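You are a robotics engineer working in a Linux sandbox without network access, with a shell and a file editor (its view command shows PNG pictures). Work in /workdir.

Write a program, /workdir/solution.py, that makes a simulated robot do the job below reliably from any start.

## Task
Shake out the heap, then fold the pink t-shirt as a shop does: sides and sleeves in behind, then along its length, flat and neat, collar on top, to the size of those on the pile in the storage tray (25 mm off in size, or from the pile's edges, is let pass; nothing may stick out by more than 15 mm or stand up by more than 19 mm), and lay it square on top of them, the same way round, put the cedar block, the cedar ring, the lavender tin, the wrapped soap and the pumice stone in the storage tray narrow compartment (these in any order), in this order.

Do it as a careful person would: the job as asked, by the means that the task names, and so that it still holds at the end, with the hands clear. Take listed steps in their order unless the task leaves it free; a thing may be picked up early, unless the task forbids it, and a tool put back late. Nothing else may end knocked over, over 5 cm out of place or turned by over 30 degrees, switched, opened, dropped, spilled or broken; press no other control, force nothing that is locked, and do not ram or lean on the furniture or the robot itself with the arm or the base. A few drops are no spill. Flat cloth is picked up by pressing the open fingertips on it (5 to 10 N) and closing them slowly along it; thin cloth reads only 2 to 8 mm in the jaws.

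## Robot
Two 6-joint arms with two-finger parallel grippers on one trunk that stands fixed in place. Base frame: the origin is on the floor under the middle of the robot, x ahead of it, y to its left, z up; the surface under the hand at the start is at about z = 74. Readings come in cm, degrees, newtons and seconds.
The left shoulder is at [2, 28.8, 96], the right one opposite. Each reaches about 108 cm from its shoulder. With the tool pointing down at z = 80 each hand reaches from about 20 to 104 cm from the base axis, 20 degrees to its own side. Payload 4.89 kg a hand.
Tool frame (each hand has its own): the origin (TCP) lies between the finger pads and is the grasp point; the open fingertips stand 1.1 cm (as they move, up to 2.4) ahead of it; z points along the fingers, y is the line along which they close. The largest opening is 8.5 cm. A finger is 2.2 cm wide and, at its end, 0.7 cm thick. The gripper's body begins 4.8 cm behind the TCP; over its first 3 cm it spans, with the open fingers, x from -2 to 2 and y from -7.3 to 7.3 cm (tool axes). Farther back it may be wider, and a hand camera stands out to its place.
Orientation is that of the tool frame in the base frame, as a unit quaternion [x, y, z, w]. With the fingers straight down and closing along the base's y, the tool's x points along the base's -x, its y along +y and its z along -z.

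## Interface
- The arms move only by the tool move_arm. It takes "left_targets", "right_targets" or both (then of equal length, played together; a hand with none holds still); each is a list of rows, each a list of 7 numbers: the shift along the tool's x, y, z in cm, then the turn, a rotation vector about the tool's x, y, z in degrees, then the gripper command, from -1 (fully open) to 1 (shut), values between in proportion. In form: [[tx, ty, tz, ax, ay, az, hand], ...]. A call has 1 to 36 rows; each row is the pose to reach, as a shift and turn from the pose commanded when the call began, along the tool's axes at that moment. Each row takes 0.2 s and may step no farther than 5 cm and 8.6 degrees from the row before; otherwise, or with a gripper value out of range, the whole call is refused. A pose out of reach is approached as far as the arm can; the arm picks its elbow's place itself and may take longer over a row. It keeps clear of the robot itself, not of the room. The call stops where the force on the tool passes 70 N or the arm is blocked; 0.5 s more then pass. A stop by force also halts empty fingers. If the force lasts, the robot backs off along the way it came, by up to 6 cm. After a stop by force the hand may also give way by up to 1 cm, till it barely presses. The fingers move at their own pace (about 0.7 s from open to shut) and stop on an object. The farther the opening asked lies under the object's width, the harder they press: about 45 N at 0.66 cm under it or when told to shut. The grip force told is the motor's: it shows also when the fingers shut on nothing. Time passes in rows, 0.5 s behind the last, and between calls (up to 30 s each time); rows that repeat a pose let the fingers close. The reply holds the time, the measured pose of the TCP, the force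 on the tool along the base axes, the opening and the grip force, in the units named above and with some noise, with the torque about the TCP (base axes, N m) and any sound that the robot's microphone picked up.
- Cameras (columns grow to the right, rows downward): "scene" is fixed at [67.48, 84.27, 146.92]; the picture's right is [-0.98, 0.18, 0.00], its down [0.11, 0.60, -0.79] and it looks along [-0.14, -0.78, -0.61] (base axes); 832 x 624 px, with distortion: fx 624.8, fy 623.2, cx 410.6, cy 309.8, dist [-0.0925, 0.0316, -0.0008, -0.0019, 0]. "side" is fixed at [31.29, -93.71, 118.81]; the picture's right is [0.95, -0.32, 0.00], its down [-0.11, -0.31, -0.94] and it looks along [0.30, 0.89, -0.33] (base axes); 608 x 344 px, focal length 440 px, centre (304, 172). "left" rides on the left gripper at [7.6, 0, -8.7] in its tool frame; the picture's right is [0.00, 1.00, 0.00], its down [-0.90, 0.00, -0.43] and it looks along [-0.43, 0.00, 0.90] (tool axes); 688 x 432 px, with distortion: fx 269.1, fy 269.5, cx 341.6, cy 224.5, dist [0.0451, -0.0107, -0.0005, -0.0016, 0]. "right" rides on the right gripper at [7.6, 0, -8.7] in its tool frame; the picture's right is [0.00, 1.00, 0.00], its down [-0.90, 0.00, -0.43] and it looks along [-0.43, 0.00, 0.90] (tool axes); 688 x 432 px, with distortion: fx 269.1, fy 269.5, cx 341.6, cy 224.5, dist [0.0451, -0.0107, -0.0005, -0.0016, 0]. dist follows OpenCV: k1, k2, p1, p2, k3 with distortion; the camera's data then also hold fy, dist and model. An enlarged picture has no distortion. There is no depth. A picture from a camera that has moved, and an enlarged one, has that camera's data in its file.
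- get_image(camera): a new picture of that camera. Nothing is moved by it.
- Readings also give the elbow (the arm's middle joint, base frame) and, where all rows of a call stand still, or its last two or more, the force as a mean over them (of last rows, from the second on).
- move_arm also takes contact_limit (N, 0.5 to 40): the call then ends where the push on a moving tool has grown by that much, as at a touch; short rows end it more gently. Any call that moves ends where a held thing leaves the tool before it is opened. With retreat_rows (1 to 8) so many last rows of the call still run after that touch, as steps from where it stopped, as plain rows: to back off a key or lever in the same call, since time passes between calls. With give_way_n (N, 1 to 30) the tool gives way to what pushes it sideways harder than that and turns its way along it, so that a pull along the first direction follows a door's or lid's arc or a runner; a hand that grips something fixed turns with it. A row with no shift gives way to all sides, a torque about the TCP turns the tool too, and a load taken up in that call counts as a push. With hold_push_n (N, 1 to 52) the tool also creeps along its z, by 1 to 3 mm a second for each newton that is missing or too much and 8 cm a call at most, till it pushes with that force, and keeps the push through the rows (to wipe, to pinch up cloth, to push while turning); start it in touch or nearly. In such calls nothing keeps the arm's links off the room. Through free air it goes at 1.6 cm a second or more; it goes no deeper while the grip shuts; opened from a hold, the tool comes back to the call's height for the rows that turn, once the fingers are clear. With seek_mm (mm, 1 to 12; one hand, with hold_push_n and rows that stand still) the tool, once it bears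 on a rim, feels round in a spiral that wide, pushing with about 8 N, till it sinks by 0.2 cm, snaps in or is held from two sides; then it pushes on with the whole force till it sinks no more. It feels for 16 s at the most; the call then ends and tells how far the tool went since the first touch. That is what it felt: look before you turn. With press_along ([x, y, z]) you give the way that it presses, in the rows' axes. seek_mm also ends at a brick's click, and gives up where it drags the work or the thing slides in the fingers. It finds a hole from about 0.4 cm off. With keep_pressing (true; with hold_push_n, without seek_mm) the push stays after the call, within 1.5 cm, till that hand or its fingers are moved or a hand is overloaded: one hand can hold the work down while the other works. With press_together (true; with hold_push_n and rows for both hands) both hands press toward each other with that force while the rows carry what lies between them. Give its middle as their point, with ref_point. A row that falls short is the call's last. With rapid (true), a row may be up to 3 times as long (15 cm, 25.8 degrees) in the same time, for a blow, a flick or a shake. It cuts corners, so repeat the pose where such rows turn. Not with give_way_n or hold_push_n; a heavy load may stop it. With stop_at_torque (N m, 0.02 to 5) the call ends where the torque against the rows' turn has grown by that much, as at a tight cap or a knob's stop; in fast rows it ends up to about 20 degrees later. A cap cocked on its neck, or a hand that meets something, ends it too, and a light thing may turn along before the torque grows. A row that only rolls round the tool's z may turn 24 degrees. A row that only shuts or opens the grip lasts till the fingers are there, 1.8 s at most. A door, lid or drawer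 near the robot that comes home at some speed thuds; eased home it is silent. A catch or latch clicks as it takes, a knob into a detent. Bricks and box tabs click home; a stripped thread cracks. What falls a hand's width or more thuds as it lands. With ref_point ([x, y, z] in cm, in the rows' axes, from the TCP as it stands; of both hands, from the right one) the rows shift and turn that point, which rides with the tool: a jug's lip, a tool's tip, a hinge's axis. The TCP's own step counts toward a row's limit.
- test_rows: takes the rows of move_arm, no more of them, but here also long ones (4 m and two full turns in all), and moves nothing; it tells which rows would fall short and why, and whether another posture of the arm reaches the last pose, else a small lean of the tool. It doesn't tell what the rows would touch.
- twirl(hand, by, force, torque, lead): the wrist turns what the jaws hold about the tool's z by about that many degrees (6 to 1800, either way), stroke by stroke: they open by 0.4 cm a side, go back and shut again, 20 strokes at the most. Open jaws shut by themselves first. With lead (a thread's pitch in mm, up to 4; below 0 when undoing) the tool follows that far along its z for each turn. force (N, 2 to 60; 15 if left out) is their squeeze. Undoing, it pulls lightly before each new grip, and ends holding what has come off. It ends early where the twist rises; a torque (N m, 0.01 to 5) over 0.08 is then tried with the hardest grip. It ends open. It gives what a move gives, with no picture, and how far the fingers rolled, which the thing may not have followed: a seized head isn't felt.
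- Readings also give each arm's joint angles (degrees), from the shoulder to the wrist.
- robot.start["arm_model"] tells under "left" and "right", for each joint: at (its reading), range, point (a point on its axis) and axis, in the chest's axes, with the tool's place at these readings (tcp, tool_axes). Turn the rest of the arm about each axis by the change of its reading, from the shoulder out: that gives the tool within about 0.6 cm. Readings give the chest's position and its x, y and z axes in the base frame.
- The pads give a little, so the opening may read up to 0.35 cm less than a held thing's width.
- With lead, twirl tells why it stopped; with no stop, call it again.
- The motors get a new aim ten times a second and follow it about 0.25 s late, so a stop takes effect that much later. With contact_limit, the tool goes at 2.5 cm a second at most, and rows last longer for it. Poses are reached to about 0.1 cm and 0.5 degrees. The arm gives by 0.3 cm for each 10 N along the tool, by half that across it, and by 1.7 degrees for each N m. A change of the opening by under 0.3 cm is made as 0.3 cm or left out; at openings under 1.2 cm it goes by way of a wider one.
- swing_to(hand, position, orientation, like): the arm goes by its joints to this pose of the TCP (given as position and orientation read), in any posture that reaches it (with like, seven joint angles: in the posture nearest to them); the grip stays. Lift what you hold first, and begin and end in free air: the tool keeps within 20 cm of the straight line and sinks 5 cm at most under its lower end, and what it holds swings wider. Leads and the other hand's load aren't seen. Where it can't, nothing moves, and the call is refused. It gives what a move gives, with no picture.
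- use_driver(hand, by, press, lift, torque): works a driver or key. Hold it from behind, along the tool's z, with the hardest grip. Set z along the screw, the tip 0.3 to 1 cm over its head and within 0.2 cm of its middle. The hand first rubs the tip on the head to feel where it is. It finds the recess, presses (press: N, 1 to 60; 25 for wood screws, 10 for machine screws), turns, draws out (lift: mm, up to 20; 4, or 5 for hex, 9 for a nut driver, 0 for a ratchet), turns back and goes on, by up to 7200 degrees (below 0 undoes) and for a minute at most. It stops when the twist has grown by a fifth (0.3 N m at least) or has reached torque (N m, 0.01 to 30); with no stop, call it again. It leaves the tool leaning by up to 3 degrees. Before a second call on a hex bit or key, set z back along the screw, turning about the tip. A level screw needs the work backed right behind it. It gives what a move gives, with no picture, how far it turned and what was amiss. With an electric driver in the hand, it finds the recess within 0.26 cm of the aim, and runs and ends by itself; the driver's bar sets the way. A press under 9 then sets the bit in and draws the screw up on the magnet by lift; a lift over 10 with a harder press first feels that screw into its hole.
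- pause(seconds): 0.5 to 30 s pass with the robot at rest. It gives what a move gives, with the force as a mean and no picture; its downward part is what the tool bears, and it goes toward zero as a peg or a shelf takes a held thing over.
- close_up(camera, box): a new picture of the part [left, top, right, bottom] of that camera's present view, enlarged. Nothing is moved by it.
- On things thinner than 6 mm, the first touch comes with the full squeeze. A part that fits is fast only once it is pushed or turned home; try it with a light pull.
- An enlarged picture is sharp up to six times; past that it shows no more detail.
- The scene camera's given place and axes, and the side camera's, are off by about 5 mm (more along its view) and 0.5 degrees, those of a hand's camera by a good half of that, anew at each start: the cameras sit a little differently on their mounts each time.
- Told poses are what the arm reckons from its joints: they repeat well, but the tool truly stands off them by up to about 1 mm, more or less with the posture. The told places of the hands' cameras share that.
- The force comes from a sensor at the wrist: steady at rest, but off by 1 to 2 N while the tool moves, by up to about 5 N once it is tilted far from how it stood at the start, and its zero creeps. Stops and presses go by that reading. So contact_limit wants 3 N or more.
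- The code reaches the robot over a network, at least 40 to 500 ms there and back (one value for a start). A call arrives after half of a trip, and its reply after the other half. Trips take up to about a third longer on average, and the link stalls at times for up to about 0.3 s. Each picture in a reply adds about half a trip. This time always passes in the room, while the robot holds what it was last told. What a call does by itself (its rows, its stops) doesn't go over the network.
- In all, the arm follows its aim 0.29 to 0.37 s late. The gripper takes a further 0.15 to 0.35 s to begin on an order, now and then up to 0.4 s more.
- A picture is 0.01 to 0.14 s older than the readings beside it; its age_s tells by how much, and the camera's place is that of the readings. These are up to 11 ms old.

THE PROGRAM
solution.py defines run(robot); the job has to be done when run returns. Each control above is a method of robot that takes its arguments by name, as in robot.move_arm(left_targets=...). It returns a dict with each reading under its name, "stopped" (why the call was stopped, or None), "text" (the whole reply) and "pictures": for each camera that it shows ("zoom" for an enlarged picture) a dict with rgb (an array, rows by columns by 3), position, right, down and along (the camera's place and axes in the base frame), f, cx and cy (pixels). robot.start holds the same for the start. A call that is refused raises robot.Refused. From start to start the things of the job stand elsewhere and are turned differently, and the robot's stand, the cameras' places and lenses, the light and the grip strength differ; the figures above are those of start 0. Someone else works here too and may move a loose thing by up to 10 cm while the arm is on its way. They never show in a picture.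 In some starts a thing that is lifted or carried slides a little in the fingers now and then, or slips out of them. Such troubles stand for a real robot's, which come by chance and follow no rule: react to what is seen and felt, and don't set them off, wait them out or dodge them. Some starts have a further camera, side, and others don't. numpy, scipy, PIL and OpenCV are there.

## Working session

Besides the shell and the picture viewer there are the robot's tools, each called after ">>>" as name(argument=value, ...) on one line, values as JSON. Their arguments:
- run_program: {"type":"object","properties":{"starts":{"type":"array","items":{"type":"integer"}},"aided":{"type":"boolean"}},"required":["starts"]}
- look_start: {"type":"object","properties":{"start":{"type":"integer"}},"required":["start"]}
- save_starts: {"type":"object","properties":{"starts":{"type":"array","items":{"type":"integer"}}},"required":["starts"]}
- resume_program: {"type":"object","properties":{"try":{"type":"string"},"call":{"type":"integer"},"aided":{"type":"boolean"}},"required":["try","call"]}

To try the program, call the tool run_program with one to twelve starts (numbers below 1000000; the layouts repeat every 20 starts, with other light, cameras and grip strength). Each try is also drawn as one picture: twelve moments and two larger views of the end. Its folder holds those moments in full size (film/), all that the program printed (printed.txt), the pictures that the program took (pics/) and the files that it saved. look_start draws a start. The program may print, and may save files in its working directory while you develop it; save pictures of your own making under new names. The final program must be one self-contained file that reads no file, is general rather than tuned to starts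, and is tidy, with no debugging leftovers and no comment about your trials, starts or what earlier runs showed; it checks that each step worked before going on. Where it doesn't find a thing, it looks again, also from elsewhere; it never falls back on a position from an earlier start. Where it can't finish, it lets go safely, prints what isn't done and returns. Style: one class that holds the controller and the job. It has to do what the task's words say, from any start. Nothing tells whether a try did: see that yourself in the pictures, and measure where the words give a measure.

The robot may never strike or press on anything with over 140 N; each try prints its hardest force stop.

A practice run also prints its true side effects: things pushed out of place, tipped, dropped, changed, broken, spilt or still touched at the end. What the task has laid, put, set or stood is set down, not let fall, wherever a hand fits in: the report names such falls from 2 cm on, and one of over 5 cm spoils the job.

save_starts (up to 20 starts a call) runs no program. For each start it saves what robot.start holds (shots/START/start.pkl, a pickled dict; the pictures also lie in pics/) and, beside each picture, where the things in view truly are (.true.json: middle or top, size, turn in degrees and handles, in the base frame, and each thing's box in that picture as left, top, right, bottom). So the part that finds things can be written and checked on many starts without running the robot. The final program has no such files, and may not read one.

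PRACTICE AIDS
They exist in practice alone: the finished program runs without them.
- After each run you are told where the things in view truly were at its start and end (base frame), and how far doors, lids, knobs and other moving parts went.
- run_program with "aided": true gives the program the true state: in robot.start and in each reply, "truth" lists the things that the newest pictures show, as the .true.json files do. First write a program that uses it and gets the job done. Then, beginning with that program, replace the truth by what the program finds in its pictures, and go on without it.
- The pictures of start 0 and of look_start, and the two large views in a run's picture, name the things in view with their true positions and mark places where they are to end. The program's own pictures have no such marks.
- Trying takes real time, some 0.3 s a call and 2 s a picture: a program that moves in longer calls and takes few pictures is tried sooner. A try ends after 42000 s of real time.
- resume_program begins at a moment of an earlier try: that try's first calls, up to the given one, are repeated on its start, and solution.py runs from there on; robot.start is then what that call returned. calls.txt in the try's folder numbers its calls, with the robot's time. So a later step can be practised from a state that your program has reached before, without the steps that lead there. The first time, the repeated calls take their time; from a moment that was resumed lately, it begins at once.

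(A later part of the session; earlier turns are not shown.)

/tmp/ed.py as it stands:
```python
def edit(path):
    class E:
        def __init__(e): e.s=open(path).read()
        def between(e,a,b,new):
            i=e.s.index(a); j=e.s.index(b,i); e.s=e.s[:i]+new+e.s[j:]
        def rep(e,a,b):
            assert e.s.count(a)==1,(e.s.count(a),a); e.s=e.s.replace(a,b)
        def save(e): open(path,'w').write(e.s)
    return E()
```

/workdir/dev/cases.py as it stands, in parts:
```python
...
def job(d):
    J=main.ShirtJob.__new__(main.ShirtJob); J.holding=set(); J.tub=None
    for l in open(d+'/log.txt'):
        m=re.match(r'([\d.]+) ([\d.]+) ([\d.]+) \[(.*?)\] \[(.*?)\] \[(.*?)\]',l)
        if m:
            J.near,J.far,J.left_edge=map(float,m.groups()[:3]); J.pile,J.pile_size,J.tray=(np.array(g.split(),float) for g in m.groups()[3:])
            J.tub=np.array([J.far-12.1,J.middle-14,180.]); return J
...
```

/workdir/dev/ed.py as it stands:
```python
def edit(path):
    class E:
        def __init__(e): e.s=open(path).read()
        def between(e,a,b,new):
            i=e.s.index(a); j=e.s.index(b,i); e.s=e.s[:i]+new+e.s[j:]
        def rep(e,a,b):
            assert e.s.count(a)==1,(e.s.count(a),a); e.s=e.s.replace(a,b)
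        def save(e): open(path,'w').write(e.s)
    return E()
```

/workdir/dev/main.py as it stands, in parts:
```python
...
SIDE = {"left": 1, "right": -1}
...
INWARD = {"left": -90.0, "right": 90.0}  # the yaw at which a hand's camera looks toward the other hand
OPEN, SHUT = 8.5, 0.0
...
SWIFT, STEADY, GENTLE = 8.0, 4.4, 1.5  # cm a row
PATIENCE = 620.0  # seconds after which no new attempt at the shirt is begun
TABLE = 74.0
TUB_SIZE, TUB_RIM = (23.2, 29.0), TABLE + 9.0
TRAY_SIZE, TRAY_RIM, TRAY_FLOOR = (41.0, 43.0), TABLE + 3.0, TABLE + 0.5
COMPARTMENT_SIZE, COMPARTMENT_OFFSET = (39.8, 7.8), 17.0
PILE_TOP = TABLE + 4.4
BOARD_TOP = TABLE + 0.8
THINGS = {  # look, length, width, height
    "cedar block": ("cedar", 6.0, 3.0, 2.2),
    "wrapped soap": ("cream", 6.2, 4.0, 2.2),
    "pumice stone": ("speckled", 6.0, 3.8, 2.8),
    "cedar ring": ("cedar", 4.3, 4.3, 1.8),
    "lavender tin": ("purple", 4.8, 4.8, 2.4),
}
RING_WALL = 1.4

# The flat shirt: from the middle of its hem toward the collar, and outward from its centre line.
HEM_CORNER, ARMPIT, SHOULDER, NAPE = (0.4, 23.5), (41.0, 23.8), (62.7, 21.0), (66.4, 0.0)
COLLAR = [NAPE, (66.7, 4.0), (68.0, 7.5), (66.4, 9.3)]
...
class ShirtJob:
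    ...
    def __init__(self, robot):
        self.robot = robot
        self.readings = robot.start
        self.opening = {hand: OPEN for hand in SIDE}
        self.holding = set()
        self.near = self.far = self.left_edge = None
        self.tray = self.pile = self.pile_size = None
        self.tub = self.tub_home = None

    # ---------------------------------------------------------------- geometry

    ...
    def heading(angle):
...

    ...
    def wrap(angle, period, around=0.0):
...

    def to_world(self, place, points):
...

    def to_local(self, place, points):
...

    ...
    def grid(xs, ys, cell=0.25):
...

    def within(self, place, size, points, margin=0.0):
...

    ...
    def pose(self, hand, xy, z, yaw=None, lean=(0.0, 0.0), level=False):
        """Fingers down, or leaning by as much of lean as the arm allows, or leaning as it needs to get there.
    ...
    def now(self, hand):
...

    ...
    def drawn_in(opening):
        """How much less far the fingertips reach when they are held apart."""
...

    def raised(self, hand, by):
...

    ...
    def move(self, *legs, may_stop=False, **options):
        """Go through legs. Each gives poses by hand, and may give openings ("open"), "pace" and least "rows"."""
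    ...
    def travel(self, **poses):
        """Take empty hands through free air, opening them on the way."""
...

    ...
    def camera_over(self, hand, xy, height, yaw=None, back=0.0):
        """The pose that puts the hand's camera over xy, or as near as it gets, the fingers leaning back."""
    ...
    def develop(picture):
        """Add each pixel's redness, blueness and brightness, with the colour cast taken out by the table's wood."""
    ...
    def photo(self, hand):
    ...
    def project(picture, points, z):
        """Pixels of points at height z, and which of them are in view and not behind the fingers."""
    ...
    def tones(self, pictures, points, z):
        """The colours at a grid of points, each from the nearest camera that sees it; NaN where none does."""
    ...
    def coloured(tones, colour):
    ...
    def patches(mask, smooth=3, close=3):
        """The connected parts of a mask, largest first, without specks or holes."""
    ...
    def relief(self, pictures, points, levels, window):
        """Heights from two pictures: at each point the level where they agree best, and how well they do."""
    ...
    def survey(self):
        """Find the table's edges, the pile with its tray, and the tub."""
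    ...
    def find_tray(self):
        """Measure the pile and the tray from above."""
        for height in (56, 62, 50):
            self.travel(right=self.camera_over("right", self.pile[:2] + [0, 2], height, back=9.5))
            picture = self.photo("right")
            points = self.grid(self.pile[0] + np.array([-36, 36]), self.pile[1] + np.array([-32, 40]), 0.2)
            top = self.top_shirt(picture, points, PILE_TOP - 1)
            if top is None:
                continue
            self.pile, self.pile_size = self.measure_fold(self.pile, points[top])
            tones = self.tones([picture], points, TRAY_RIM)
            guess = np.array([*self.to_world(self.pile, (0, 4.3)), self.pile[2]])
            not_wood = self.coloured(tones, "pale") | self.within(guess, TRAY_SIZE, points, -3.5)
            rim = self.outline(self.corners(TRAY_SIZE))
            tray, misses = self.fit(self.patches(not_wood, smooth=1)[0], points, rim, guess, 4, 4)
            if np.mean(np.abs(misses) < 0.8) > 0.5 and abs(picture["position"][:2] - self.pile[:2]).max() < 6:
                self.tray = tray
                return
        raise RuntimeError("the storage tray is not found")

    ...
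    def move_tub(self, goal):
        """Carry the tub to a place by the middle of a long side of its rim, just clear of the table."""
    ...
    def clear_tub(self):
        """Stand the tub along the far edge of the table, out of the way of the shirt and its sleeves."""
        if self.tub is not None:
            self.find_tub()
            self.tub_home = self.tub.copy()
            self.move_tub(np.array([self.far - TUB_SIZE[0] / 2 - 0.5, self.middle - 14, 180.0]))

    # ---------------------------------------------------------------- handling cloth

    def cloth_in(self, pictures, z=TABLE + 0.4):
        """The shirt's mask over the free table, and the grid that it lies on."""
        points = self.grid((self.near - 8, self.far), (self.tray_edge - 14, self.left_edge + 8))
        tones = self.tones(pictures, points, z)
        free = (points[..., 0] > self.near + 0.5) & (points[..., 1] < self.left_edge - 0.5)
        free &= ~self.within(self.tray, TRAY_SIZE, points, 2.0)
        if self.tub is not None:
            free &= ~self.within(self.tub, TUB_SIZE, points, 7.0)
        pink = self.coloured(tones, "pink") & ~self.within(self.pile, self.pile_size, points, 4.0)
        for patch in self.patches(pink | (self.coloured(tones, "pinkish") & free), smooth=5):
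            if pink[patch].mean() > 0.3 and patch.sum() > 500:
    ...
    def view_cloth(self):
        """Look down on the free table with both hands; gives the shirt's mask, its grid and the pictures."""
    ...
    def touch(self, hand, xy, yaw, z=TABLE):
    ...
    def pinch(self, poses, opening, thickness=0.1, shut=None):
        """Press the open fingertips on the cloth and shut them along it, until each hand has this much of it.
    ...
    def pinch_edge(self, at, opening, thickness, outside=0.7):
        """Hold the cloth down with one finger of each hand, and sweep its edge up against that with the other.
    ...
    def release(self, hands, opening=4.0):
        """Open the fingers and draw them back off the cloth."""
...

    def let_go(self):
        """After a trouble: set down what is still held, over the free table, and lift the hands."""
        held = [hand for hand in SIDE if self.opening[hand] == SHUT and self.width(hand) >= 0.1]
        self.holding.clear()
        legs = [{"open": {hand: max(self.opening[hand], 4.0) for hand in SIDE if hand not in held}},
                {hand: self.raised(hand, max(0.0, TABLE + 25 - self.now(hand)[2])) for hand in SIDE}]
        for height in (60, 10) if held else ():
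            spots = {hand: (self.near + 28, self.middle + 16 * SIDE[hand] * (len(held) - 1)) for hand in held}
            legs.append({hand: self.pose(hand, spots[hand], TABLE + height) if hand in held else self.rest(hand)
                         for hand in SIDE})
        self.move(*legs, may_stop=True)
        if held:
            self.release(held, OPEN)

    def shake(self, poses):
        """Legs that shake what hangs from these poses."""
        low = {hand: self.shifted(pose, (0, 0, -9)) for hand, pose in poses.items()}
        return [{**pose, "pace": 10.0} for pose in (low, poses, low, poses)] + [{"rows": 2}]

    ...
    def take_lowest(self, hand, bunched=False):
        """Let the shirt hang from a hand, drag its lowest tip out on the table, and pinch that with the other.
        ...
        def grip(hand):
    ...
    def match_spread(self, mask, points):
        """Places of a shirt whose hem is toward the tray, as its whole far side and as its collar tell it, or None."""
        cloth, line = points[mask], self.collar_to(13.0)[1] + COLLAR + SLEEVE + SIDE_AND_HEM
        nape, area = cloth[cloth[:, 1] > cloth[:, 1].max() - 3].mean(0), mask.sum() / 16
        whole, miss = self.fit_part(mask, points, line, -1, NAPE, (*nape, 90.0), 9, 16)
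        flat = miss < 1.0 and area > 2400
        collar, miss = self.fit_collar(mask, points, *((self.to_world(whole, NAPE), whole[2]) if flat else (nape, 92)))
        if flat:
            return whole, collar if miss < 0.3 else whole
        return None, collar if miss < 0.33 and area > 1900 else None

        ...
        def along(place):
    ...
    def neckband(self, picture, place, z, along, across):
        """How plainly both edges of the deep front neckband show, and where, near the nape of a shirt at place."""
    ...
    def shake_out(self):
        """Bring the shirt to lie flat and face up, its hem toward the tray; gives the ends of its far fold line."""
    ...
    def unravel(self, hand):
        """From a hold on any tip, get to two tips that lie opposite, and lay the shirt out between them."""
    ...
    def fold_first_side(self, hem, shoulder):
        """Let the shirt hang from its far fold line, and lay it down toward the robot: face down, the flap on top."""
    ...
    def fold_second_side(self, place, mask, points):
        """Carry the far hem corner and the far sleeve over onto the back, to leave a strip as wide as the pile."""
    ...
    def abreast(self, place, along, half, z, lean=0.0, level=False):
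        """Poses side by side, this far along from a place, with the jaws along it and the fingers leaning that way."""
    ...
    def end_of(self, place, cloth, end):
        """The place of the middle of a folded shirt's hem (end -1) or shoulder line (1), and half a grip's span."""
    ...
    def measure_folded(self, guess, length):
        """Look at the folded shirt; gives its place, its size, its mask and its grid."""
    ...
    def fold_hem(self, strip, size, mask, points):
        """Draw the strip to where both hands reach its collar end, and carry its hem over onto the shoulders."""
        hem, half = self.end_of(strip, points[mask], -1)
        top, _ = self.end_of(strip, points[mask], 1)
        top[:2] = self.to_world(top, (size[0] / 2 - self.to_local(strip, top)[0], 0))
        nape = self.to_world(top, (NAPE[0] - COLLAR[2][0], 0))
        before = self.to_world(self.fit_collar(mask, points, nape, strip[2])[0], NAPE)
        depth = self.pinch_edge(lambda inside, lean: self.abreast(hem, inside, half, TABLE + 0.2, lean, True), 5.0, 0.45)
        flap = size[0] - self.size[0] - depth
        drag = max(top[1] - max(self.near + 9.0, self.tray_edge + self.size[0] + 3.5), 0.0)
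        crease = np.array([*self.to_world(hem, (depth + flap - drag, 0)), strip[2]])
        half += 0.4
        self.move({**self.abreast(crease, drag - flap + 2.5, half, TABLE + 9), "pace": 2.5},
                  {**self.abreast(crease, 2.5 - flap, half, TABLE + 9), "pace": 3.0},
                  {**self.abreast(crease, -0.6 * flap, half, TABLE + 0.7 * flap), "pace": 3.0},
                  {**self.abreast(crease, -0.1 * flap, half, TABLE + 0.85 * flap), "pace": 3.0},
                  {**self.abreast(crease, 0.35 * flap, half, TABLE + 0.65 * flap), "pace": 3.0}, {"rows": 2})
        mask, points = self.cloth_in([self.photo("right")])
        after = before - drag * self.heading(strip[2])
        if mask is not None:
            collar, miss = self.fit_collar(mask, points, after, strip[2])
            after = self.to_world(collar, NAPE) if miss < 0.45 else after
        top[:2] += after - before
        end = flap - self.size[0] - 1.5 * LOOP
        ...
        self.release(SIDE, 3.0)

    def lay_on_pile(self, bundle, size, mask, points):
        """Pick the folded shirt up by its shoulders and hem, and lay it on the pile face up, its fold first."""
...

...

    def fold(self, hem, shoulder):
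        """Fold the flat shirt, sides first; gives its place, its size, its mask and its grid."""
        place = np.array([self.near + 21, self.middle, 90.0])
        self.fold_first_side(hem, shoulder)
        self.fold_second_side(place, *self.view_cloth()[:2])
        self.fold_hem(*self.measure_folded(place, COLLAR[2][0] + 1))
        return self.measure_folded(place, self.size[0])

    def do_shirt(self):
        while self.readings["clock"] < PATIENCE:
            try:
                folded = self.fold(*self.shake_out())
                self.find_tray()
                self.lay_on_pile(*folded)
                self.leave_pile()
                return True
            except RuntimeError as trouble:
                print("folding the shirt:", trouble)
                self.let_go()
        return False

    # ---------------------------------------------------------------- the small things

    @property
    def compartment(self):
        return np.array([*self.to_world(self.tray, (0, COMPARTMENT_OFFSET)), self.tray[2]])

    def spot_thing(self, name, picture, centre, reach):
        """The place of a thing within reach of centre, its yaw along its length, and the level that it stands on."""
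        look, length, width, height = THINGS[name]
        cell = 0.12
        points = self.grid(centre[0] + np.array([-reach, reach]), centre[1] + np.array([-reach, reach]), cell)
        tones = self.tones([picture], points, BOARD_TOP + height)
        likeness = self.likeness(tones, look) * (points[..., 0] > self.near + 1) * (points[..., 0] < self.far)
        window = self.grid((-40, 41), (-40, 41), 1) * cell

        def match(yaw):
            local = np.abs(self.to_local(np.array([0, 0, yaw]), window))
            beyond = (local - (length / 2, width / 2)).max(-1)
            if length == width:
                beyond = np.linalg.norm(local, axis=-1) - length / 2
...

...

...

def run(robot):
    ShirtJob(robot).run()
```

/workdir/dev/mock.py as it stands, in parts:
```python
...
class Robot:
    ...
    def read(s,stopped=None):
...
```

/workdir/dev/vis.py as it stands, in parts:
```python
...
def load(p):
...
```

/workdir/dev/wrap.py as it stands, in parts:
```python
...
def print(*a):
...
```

View /workdir/dev/o.png

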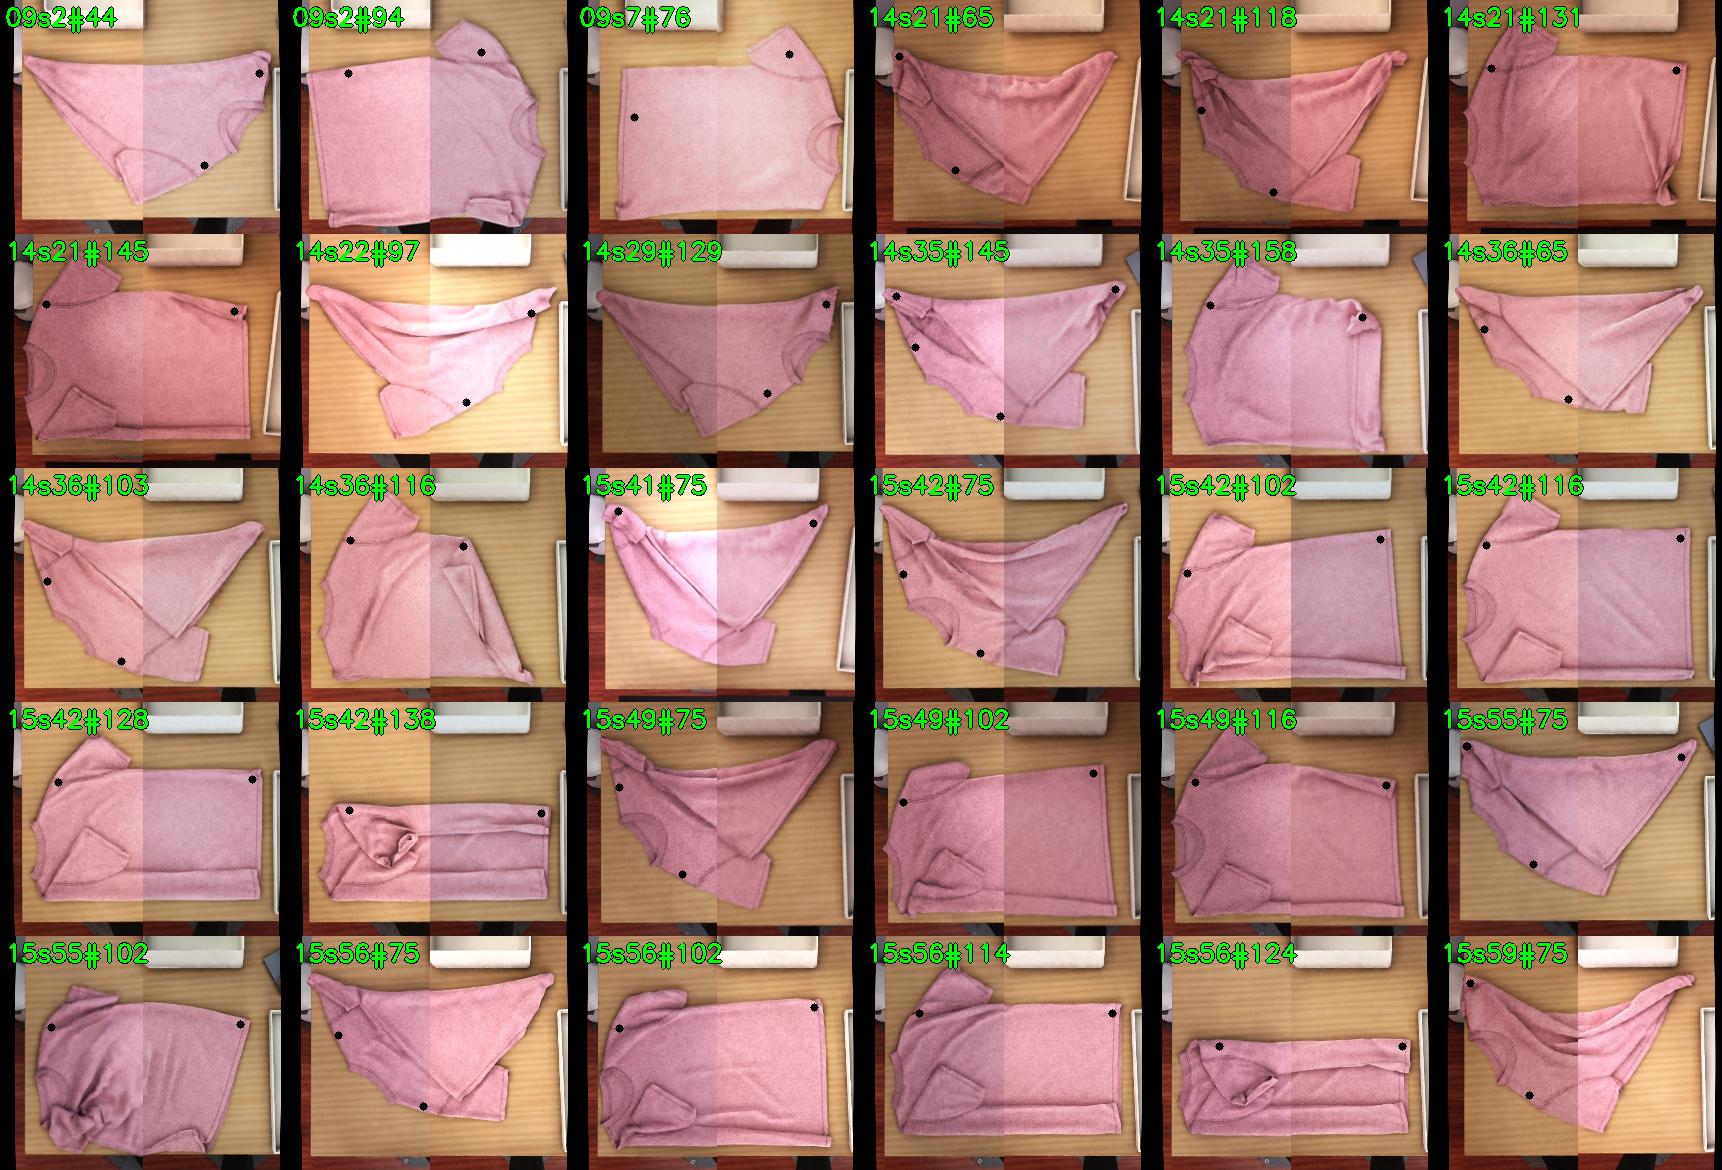

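```bash
cd /workdir; sed -i 's/return None, collar if miss < 0.33 and area > 1900 else None/return None, collar if miss < 0.28 and area > 2300 else None/' dev/main.py; cat > dev/t7.py <<'EOF'
from cases import *
from main import *
import time
rows=[]
for d,a,b,pile in (('runs/013_start7',148,151,None),('runs/015_start42',217,220,None),('runs/015_start56',200,203,None)):
    J=job(d) or job('runs/009_start7')
    L=[l for l in open(d+'/log.txt') if l.startswith('< measure_fold')]
    k=[l for l in L if float(re.findall(r'[-\d.]+',l)[1])<-30 and float(re.findall(r'[-\d.]+',l)[4])<28.5][-1]
    v=list(map(float,re.findall(r'[-\d.]+',k))); J.pile=np.array(v[:3]); J.pile_size=np.array(v[3:5]); print(J.pile,J.pile_size)
    pics=[dict(J.develop({a:b for a,b in load(f'{d}/pics/{n}_right.png').items() if not isinstance(b,str)}),shut=False) for n in (a,b)]
    t=time.time()
    local=J.grid((-24,24),(-20,20)); points=J.to_world(J.pile,local)
    H,S=J.relief(pics,points,np.arange(TABLE,PILE_TOP+9,.25),6); print(time.time()-t)
    pink=np.all([J.coloured(J.tones([p],points,H),'pinkish') for p in pics],0)
    u,v,_=J.project(pics[0],points,80.5); im=cv2.remap(pics[0]['rgb'],u,v,1)
    col=cv2.applyColorMap(np.clip((H-76)*255/9,0,255).astype('u1'),cv2.COLORMAP_TURBO)[...,::-1].copy(); col[S<.5]=0
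    c2=col.copy(); c2[~pink]=0
    sc=np.repeat((np.clip(S,0,1)*255).astype('u1')[...,None],3,2)
    row=[]
    for x in (im,col,c2,sc):
        x=cv2.resize(np.ascontiguousarray(x[::-1,::-1]),None,fx=2.5,fy=2.5,interpolation=0)
        cv2.rectangle(x,(int((20-14.3)*10),int((24-18.6)*10)),(int((20+14.3)*10),int((24+18.6)*10)),(255,255,255),1); row.append(x)
    rows.append(np.hstack(row))
    t=time.time(); place=np.array([*J.to_world(J.pile,(18.6-COLLAR[2][0],0)),J.pile[2]])
    print(J.neckband(pics[0],place,80.3,(-5.2,2.9),(-3.2,3.3)),time.time()-t)
save('dev/o.png',np.vstack(rows))
EOF
python3 dev/t7.py
```

```text
[ 47.1 -54.6  -0.9] [35.8 27.2]
0.582179069519043
(np.float32(0.12409496), np.float64(0.8000000000000052), np.float64(0.7999999999999989)) 0.2261056900024414
[ 53.  -51.9   1.9] [36.4 27.9]
0.5737369060516357
(np.float32(0.018080235), np.float64(4.440892098500626e-15), np.float64(-2.4000000000000004)) 0.22119879722595215
[ 47.9 -35.9   3.2] [35.9 27.4]
0.56644606590271
(np.float32(0.14700603), np.float64(2.000000000000006), np.float64(2.3999999999999986)) 0.2173936367034912
```

View /workdir/dev/o.png

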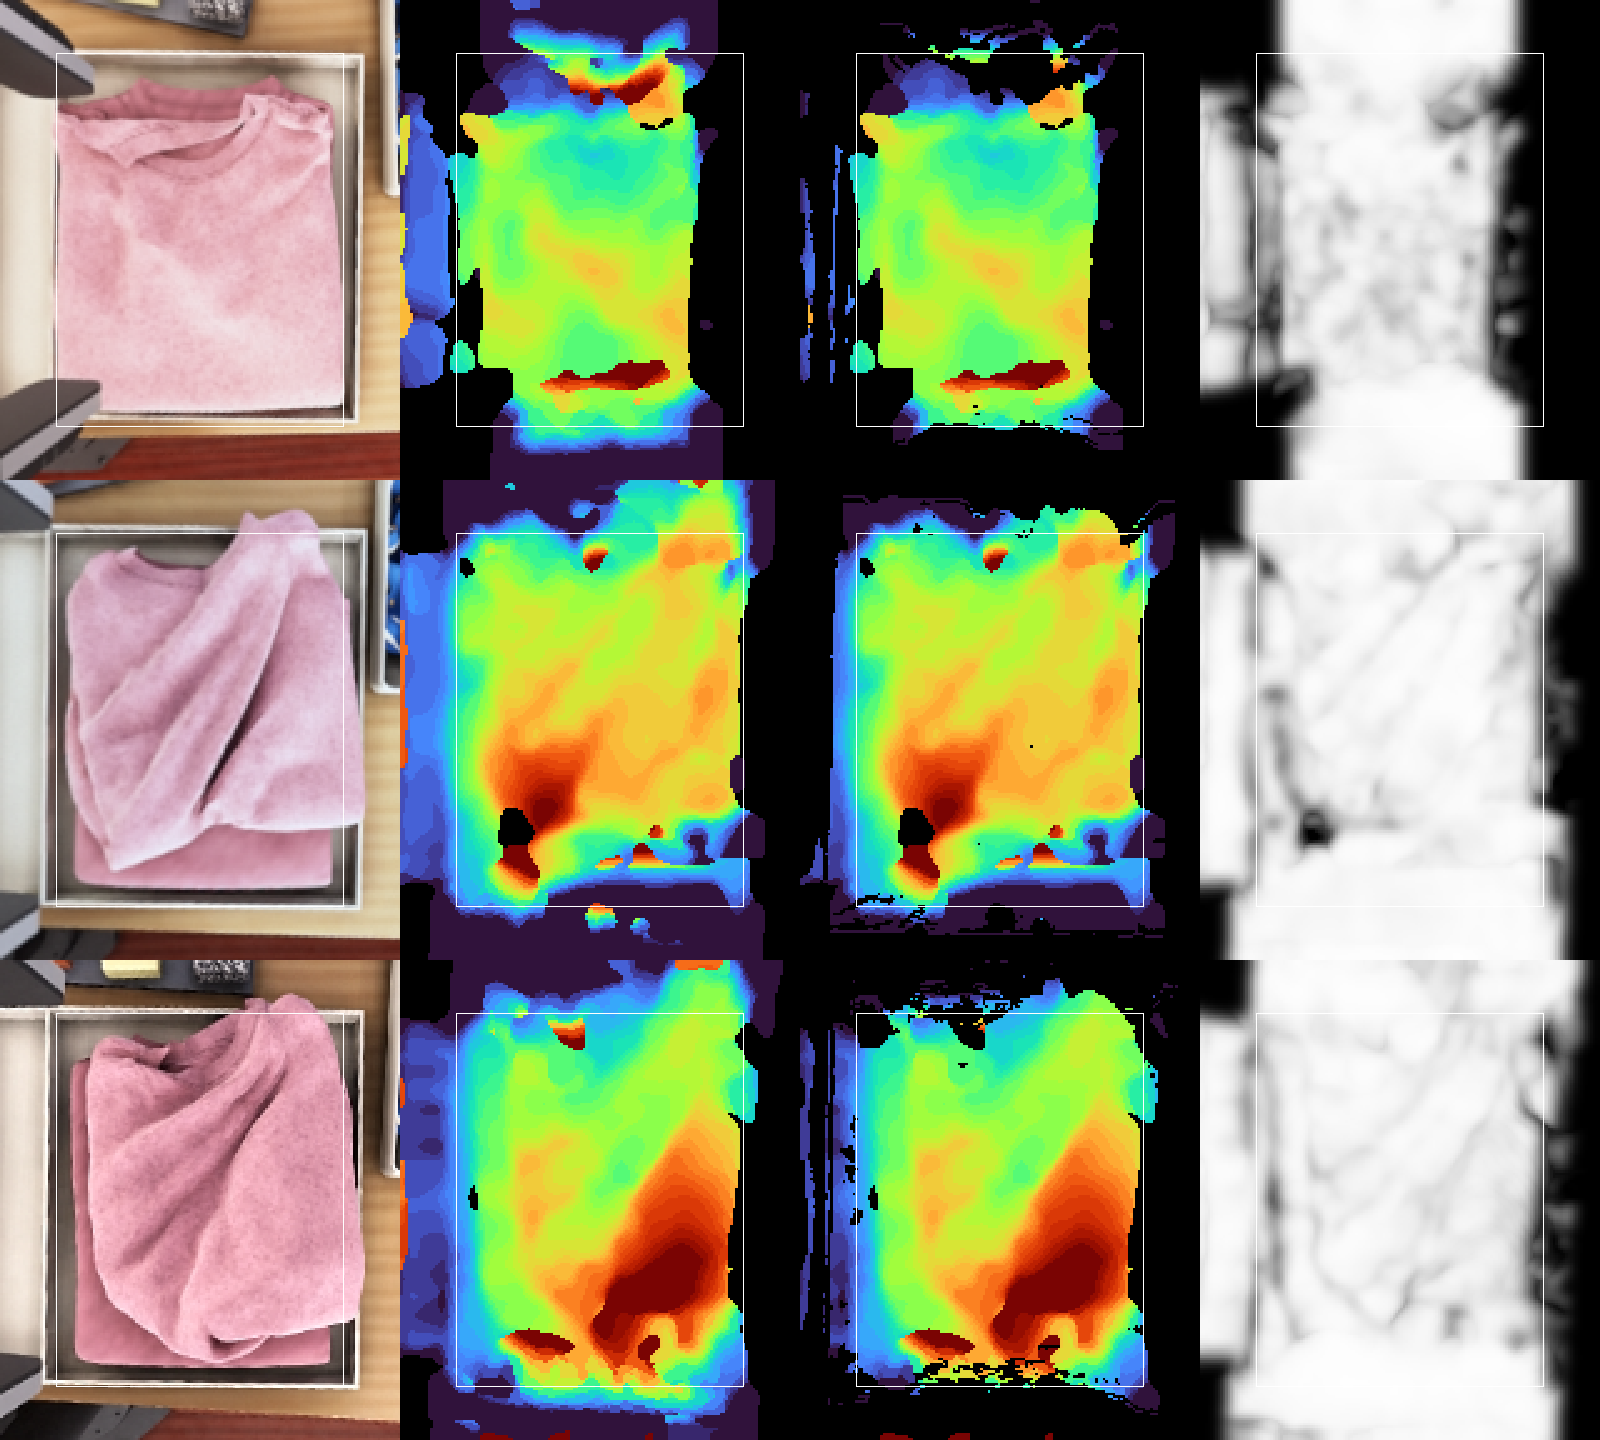

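```bash
cd /workdir; cat > /tmp/e3.py <<'EOF'
import sys; sys.path.insert(0,'/workdir/dev')
from ed import edit
e=edit('/workdir/dev/main.py')
e.rep('''        self.tub = self.tub_home = None
''','''        self.tub = self.tub_home = None
        self.undone = ["the t-shirt", *(f"the {name}" for name in THINGS)]
''')
e.rep('''            tones = self.tones([picture], points, TRAY_RIM)
            guess = np.array([*self.to_world(self.pile, (0, 4.3)), self.pile[2]])
''','''            along, yaw = self.to_local(self.pile, points[top])[:, 0], self.wrap(self.pile[2], 180)
            if np.sum(along > along.max() - 2) > np.sum(along < along.min() + 2):
                self.pile[2] += 180  # toward the collar, which is the narrower end
            tones = self.tones([picture], points, TRAY_RIM)
            guess = np.array([*(self.pile[:2] + 4.3 * self.heading(yaw + 90)), yaw])
''')
e.rep('''self.middle - 14, 180.0]))

''','''self.middle - 14, 180.0]))

    def return_tub(self):
        """Stand the tub where it stood, unless the shirt lies there."""
        if self.tub_home is None:
            return
        if "the t-shirt" in self.undone:
            mask, points, _ = self.view_cloth()
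            if self.within(self.tub_home, TUB_SIZE, points[mask], 2.0).any():
                raise RuntimeError("the shirt lies where the clothes tub stood")
        self.travel(right=self.rest("right"))
        self.move_tub(self.tub_home)

''')
e.between('''        depth = self.pinch_edge(lambda inside, lean: self.abreast(hem, inside''','''        flap = size[0] - self.size[0]''','''        depth = self.pinch_edge(lambda inside, lean: self.abreast(hem, inside, half, TABLE + 0.2, lean, True),
                                5.0, 0.45)
''')
e.between('''    def lay_on_pile(''','''    # ---------------------------------------------------------------- the small things''','''    def fold(self, hem, shoulder):
        """Fold the flat shirt, sides first; gives its place, its size, its mask and its grid."""
        place = np.array([self.near + 21, self.middle, 90.0])
        self.fold_first_side(hem, shoulder)
        self.fold_second_side(place, *self.view_cloth()[:2])
        self.fold_hem(*self.measure_folded(place, COLLAR[2][0] + 1))
        return self.measure_folded(place, self.size[0])

    # ---------------------------------------------------------------- the pile

    def lay_on_pile(self, bundle, size, mask, points):
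        """Pick the folded shirt up by its shoulders and hem, and lay it on the pile face up, its fold first.

        Gives the place of its collar end, and half the span of the grip."""
        edge, half = self.end_of(bundle, points[mask], 1)
        self.travel(**self.abreast(edge, -5, half, TABLE + 18))
        depth = self.pinch_edge(lambda inside, lean: self.abreast(edge, -inside, half, TABLE + 0.4, -lean, True),
                                OPEN, 0.8, outside=0.3)
        hang = self.to_local(bundle, edge)[0] - depth + size[0] / 2
        start = np.array([*self.to_world(edge, (-depth - 0.8 * hang, 0)), edge[2]])
        end = np.array([*self.to_world(self.pile, (0.4 - size[0] / 2, 0)), self.wrap(self.pile[2] + 180, 360, edge[2])])
        high, half = PILE_TOP + hang + 4, half + 0.3
        legs = [{**self.abreast(start, 0.6 * hang, half, TABLE + 0.4 * hang), "pace": 2.5},
                {**self.abreast(start, 0, half, high), "pace": 3.5}]
        for part in np.sin(np.linspace(0, np.pi / 2, 19)[1:]) ** 2:
            legs.append({**self.abreast(start + (end - start) * part, 0, half, high), "pace": 2 * SWIFT})
        self.move(*legs, {"rows": 3})
        legs = [{**self.abreast(end, 0, half, PILE_TOP + hang + 1), "pace": 2.0}]
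        for part in np.linspace(0, 1, 15)[1:]:
            z = PILE_TOP + hang + 1 - (hang - 1) * part
            legs.append(self.abreast(end, -hang * part, half, z, 25 * part))
        self.move(*legs)
        self.release(SIDE, 4.0)
        return np.array([*self.to_world(end, (-size[0], 0)), end[2]]), half

    def draw_taut(self, collar, pull, height=0.9):
        """Draw the slack out of the shirt's upper half with shut fingertips on its chest."""
        def at(behind, z):
            return self.abreast(collar, behind, 9.5, PILE_TOP + z)

        self.move({**at(16, 12), "open": dict.fromkeys(SIDE, SHUT)}, at(16, 4), {**at(16, height), "pace": 1.0}, {},
                  {**at(16 - pull, height), "pace": 0.7}, {}, {**at(16 - pull, 7), "pace": 2.5})

    def smooth_shoulders(self, collar, half, heights=(2.3, 2.0, 1.6)):
        """Stroke along both shoulders with shut fingers, to roll out what the grip has curled back."""
        def at(behind, z):
            return self.abreast(collar, behind, half, PILE_TOP + z, -30)

        self.move({**at(15, 8), "open": dict.fromkeys(SIDE, SHUT)}, {**at(13, heights[0]), "pace": 2.0},
                  {**at(8, heights[1]), "pace": GENTLE}, {**at(3, heights[2]), "pace": GENTLE},
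                  {**at(-1, heights[2]), "pace": GENTLE}, at(-1, 12))

    def view_pile(self):
        """What lies on the pile: its points in the pile's own axes, and their heights above the pile."""
        aside = self.pose("left", (48, self.middle - 15), TABLE + 25, self.now("left")[3])
        self.move({"left": aside, "right": self.raised("right", 6), "pace": SWIFT})
        pictures = []
        for side in (3.5, -3.5):
            self.travel(right=self.camera_over("right", self.pile[:2] + (side, side + 1), 58, back=9.5))
            pictures.append(self.photo("right"))
        return self.read_pile(pictures)

    def read_pile(self, pictures):
        local = self.grid((-26, 26), (-22, 22))
        points = self.to_world(self.pile, local)
        heights, scores = self.relief(pictures, points, np.arange(TABLE, PILE_TOP + 9, 0.25), 6)
        pink = np.all([self.coloured(self.tones([picture], points, heights), "pinkish") for picture in pictures], 0)
        heights = cv2.medianBlur((4 * (heights - TABLE) * (pink & (scores > 0.5))).astype("u1"), 7) / 4
        heights += TABLE - PILE_TOP
        on_top = next(iter(self.patches(heights > 0.4, smooth=7, close=7)), np.zeros_like(pink))
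        return local[on_top], heights[on_top]

    def judge_pile(self, cloth, heights):
        """How far the laid shirt's shoulders fall short of the pile's, its worst other edge, and its highest hump."""
        def reach(axis, end, stations):
            return np.array([(end * cloth[np.abs(cloth[:, 1 - axis] - station) < 0.5, axis]).max(initial=0.0)
                             for station in stations])

        if len(cloth) < 8 * self.size.prod():
            raise RuntimeError("the shirt has not come to lie on the pile")
        length, width = self.size / 2
        short = length - 2.4 - np.mean(reach(0, 1, (-10.5, 10.5)))
        edges = [reach(0, -1, (-9, 0, 9)) - length, *(reach(1, end, (-13, -4, 5)) - width for end in (1, -1))]
        inner = (np.abs(cloth) < (length - 2, width - 1.5)).all(1)
        return short, np.abs(edges).max(), np.percentile(heights[inner], 99.5) - np.median(heights)

    def neaten(self, collar, half):
        """Smooth the shirt on the pile until it lies flat; tells whether it is good enough to leave."""
        short = 2.5
        for _ in range(3):
            if short > 1.5:
                self.draw_taut(collar, min(short - 0.4, 2.5))
            self.smooth_shoulders(collar, half)
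            short, askew, hump = self.judge_pile(*self.view_pile())
            if askew > 3.5 or (short < 2.0 and hump < 1.7):
                break
            self.travel(**self.abreast(collar, 16, half, PILE_TOP + 20))
        return max(short, askew) < 3.5 and hump < 2.6

    def take_back(self):
        """If the shirt lies on the pile, lift it off and lay it out on the table again."""
        cloth, heights = self.view_pile()
        inner = (np.abs(cloth) < self.pile_size / 2 - 4).all(1)
        if inner.sum() > 1000:
            best = np.linalg.norm(cloth[inner] - cloth[inner].mean(0), axis=1).argmin()
            spot, z = self.to_world(self.pile, cloth[inner][best]), PILE_TOP + heights[inner][best] / 2
            self.travel(left=self.rest("left"))
            self.pinch({"right": self.touch("right", spot, INWARD["right"], z)}, 6.0)
            self.move({"right": self.raised("right", 30)})
            self.unravel(self.take_lowest("right", bunched=True))

    def do_shirt(self):
        """Shake out, fold and lay the shirt, starting afresh from however it lies after a step that went wrong."""
        carried = False
        for _ in range(8):
            try:
                if carried:
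                    self.take_back()
                    carried = False
                folded = self.fold(*self.shake_out())
                self.find_tray()
                carried = True
                if self.neaten(*self.lay_on_pile(*folded)):
                    self.undone.remove("the t-shirt")
                    return
                print("folding the shirt: it does not lie neatly on the pile")
            except RuntimeError as trouble:
                print("folding the shirt:", trouble)
                self.let_go()
            if self.readings["clock"] > PATIENCE:
                break
        raise RuntimeError("the shirt could not be folded and laid on the pile")

''')
e.between('''    def spot_thing(''','''def run(robot):''','''    def beyond(self, name, place, points):
        """How far points lie outside a thing that stands at a place."""
        _, length, width, _ = THINGS[name]
        local = np.abs(self.to_local(place, points))
        if length == width:
            return np.linalg.norm(local, axis=-1) - length / 2
        return (local - (length / 2, width / 2)).max(-1)

    def spot_thing(self, name, picture, centre, reach):
        """The best match for a thing within reach of centre: its score, its place, and the level that it stands on."""
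        look, length, width, height = THINGS[name]
        cell = 0.12
        points = self.grid(centre[0] + np.array([-reach, reach]), centre[1] + np.array([-reach, reach]), cell)
        tones = self.tones([picture], points, BOARD_TOP + height)
        likeness = self.likeness(tones, look) * (points[..., 0] > self.near + 1) * (points[..., 0] < self.far)
        window = self.grid((-40, 41), (-40, 41), 1) * cell

        def match(yaw):
            beyond = self.beyond(name, np.array([0, 0, yaw]), window)
            top = np.clip(0.5 - beyond / cell, 0, 1) * (beyond > -RING_WALL if "ring" in name else 1)
            rest = np.clip(0.5 - (beyond - 0.8) / cell, 0, 1) - top
            scores = cv2.filter2D(likeness, -1, top / top.sum() - rest / rest.sum(), borderType=cv2.BORDER_CONSTANT)
            return scores.max(), *points[np.unravel_index(scores.argmax(), scores.shape)], yaw

        best = match(self.tray[2])
        if length != width:
            best = max(map(match, max(map(match, range(0, 180, 12)))[3] + np.arange(-7.5, 8, 1.5)))
        place = np.array(best[1:])
        around = np.abs(self.beyond(name, place, points) - 1.0) < 0.5
        if self.coloured(tones, "slate")[around].mean() > 0.3:
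            return best[0], place, BOARD_TOP
        return best[0], place, TRAY_FLOOR if self.within(self.tray, TRAY_SIZE, place[:2]) else TABLE

    def locate_things(self):
        """Look into the compartment, at the board and, if need be, round about; gives the places of the things seen."""
        board = self.to_world(self.tray, (TRAY_SIZE[0] / 2 + 12, 4))
        best = dict.fromkeys(THINGS, (0.0, None))
        for count, centre in enumerate((self.compartment[:2], board, board + [0, 20], board - [0, 18], self.tray[:2])):
            self.travel(right=self.camera_over("right", centre, 38, back=9.5))
            picture = self.photo("right")
            for name in THINGS:
                best[name] = max(best[name], self.spot_thing(name, picture, centre, 23), key=lambda match: match[0])
            if min(match[0] for match in best.values()) > (LIKE if count else LIKE + 0.15):
                break
        return {name: match[1] for name, match in best.items() if match[0] > LIKE}

    def stowed(self, name, place):
        corners = self.to_world(place, self.corners(np.array(THINGS[name][1:3])))
        return self.within(self.compartment, COMPARTMENT_SIZE, corners, 0.8).all()

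    def free_slot(self, name, others):
        """The first spot along the compartment that leaves room for the fingers, or else the roomiest; and its room."""
        length, width = THINGS[name][1:3]
        slots = np.arange(length - COMPARTMENT_SIZE[0], COMPARTMENT_SIZE[0] - length, 0.2) / 2
        room = (COMPARTMENT_SIZE[0] - length) / 2 - np.abs(slots)
        for other, place in others.items():
            corners = self.to_local(self.compartment, self.to_world(place, self.corners(np.array(THINGS[other][1:3]))))
            if corners[:, 1].min() < width / 2 + 0.5 and corners[:, 1].max() > -width / 2 - 0.5:
                room = np.minimum(room, np.maximum(corners[:, 0].min() - slots, slots - corners[:, 0].max()) - length / 2)
        best = np.minimum(room, FINGER_ROOM).argmax()
        return self.to_world(self.compartment, (slots[best], 0)), room[best]

    def choose_grip(self, name, place, others, room, failures):
        """The grip that keeps the fingers clearest: its yaw, its span, and its yaw in the compartment."""
        _, length, width, _ = THINGS[name]
        lengthwise, crosswise = self.tray[2] + 90, self.tray[2]
        if length == width:
            grips = [(yaw, length, lengthwise if room > 1.4 else crosswise) for yaw in (90, 70, 110, 45, 20, 0, -25)]
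        else:
            grips = [(place[2] + 90, length, lengthwise)] * int(room > 1.4) + [(place[2], width, crosswise)]

        def clearance(grip):
            finger = self.grid((-1.1, 1.2), (grip[1] / 2 + 0.9, grip[1] / 2 + 2.2), 0.55).reshape(-1, 2)
            fingers = self.to_world(np.array([*place[:2], grip[0]]), np.vstack([finger, -finger]))
            walls = [np.abs((np.abs(self.to_local(box, fingers)) - np.divide(size, 2)).max(-1)) - 0.3
                     for box, size in ((self.tray, TRAY_SIZE), (self.compartment, COMPARTMENT_SIZE))]
            return min(1.0, np.min(walls + [self.beyond(other, at, fingers) for other, at in others.items()]))

        grips.sort(key=clearance, reverse=True)
        yaw, span, final_yaw = grips[failures // 2 % len(grips)]
        return clearance((yaw, span)), self.wrap(yaw, 180, 45), span, final_yaw

    def carry_thing(self, name, others, rough, failures):
        """Look at a thing closely, take it, and set it down lengthwise in the compartment."""
        self.travel(right=self.camera_over("right", rough[:2], 24, back=9.5))
        score, place, foot = self.spot_thing(name, self.photo("right"), rough, 12)
        if score < LIKE:
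            raise RuntimeError("it is no longer where it was seen")
        goal, room = self.free_slot(name, others)
        _, yaw, span, final_yaw = self.choose_grip(name, place, others, room, failures)
        entry, clear = self.to_world(self.compartment, (COMPARTMENT_SIZE[0] / 2 + 7, 0)), TRAY_RIM + 1.6

        def at(xy, height, angle=final_yaw):
            return {"right": self.pose("right", xy, height + 0.5 - self.drawn_in(span), angle, level=True)}

        def carry(start, end):
            self.move({**at(start[0], clear, start[1]), "pace": GENTLE}, {**at(entry, clear), "pace": 3.5},
                      {**at(end[0], clear, end[1]), "pace": 3.5}, {})
            if self.readings["right_grip_force"] < 5:
                raise RuntimeError("it has slipped out of the fingers")

        def lower(xy, height, angle):
            self.move({**at(xy, height + 1.0, angle), "pace": 0.5}, {**at(xy, height - 0.1, angle), "pace": 0.15},
                      contact_limit=5, may_stop=True)
            return self.now("right")[2] - at(xy, height)["right"][2] < 1.3

        self.move({**at(place, foot + 5, yaw), "open": {"right": span + 1.8}, "pace": SWIFT}, {})
        score, latest, _ = self.spot_thing(name, self.photo("right"), place, 8)
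        if score > LIKE and np.linalg.norm(latest[:2] - place[:2]) > 1.2:
            raise RuntimeError("it has been moved")
        self.move({**at(place, foot, yaw), "pace": 0.5}, contact_limit=8)
        self.move({"open": {"right": span - 0.45}}, {"rows": 2})
        if not span - 0.41 < self.width("right") < span + 0.9 or self.readings["right_grip_force"] < 5:
            raise RuntimeError("the fingers did not get hold of it")
        carry((place, yaw), (goal, final_yaw))
        if not lower(goal, TRAY_FLOOR, final_yaw):
            carry((goal, final_yaw), (place, yaw))
            lower(place, foot, yaw)
            raise RuntimeError("something is in its way in the compartment")
        self.move({"open": {"right": span + 0.7}}, {**at(goal, clear + 3), "pace": GENTLE})

    def do_things(self):
        """Carry one thing after another, the freest first, until all are seen to lie in the compartment."""
        self.travel(left=self.rest("left"))
        self.find_tray()
        failures = dict.fromkeys(THINGS, 0)
        for _ in range(20):
            places = self.locate_things()
            outside = [name for name in places if not self.stowed(name, places[name])]
            self.undone = [f"the {name}" for name in THINGS if name in outside or name not in places]
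            if not outside:
                break

            def others(name):
                return {other: place for other, place in places.items() if other != name}

            def difficulty(name):
                return failures[name] - self.choose_grip(name, places[name], others(name), FINGER_ROOM, 0)[0]

            name = min(outside, key=difficulty)
            try:
                self.carry_thing(name, others(name), places[name], failures[name])
            except RuntimeError as trouble:
                print(f"putting the {name} away:", trouble)
                failures[name] += 1
                self.move({"open": {"right": min(self.opening["right"] + 1.2, OPEN)}},
                          {"right": self.raised("right", 8), "pace": GENTLE}, may_stop=True)

    # ---------------------------------------------------------------- the job

    def do_job(self):
        self.survey()
        self.clear_tub()
        self.do_shirt()
        self.do_things()

    def withdraw(self):
        if self.tray is not None:
            self.travel(**{hand: self.rest(hand) for hand in SIDE})

    def run(self):
        for part in (self.do_job, self.return_tub, self.withdraw):
            try:
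                part()
            except RuntimeError as trouble:
                print("stopped:", trouble)
                self.let_go()
        print("not done: " + ", ".join(self.undone) if self.undone else "the job is done")


''')
e.rep("RING_WALL = 1.4\n","RING_WALL = 1.4\nLIKE = 0.55  # the least score at which a thing counts as seen\nFINGER_ROOM = 1.9  # left between things in the compartment\n")
e.between("    def let_go(","    def shake(",'''    def let_go(self):
        """After a trouble: set down what is still held, over the free table, and lift the hands."""
        held = [hand for hand in SIDE if self.opening[hand] == SHUT and self.width(hand) >= 0.1]
        self.holding.clear()
        legs = [{"open": {hand: max(self.opening[hand], 4.0) for hand in SIDE if hand not in held}},
                {hand: self.raised(hand, max(0.0, TABLE + 25 - self.now(hand)[2])) for hand in SIDE}]
        for height in (60, 10) if held else ():
            spots = {hand: (self.near + 28, self.middle + 16 * SIDE[hand] * (len(held) - 1)) for hand in held}
            legs.append({hand: self.pose(hand, spots[hand], TABLE + height) if hand in held else self.rest(hand)
                         for hand in SIDE})
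        self.move(*legs, may_stop=True)
        if held:
            self.move({"open": dict.fromkeys(held, OPEN)}, {hand: self.raised(hand, 15) for hand in held},
                      may_stop=True)

''')
e.save()
EOF
python3 /tmp/e3.py; python3 -c "import ast;ast.parse(open('dev/main.py').read())"; awk 'length>120{print FILENAME": "FNR": "length}' dev/main.py; python3 -m pyflakes dev/main.py 2>&1 | head
```

```text
dev/main.py: 214: 121
dev/main.py: 525: 127
dev/main.py: 952: 121
dev/main.py: 1258: 122
python3.13: No module named pyflakes
```

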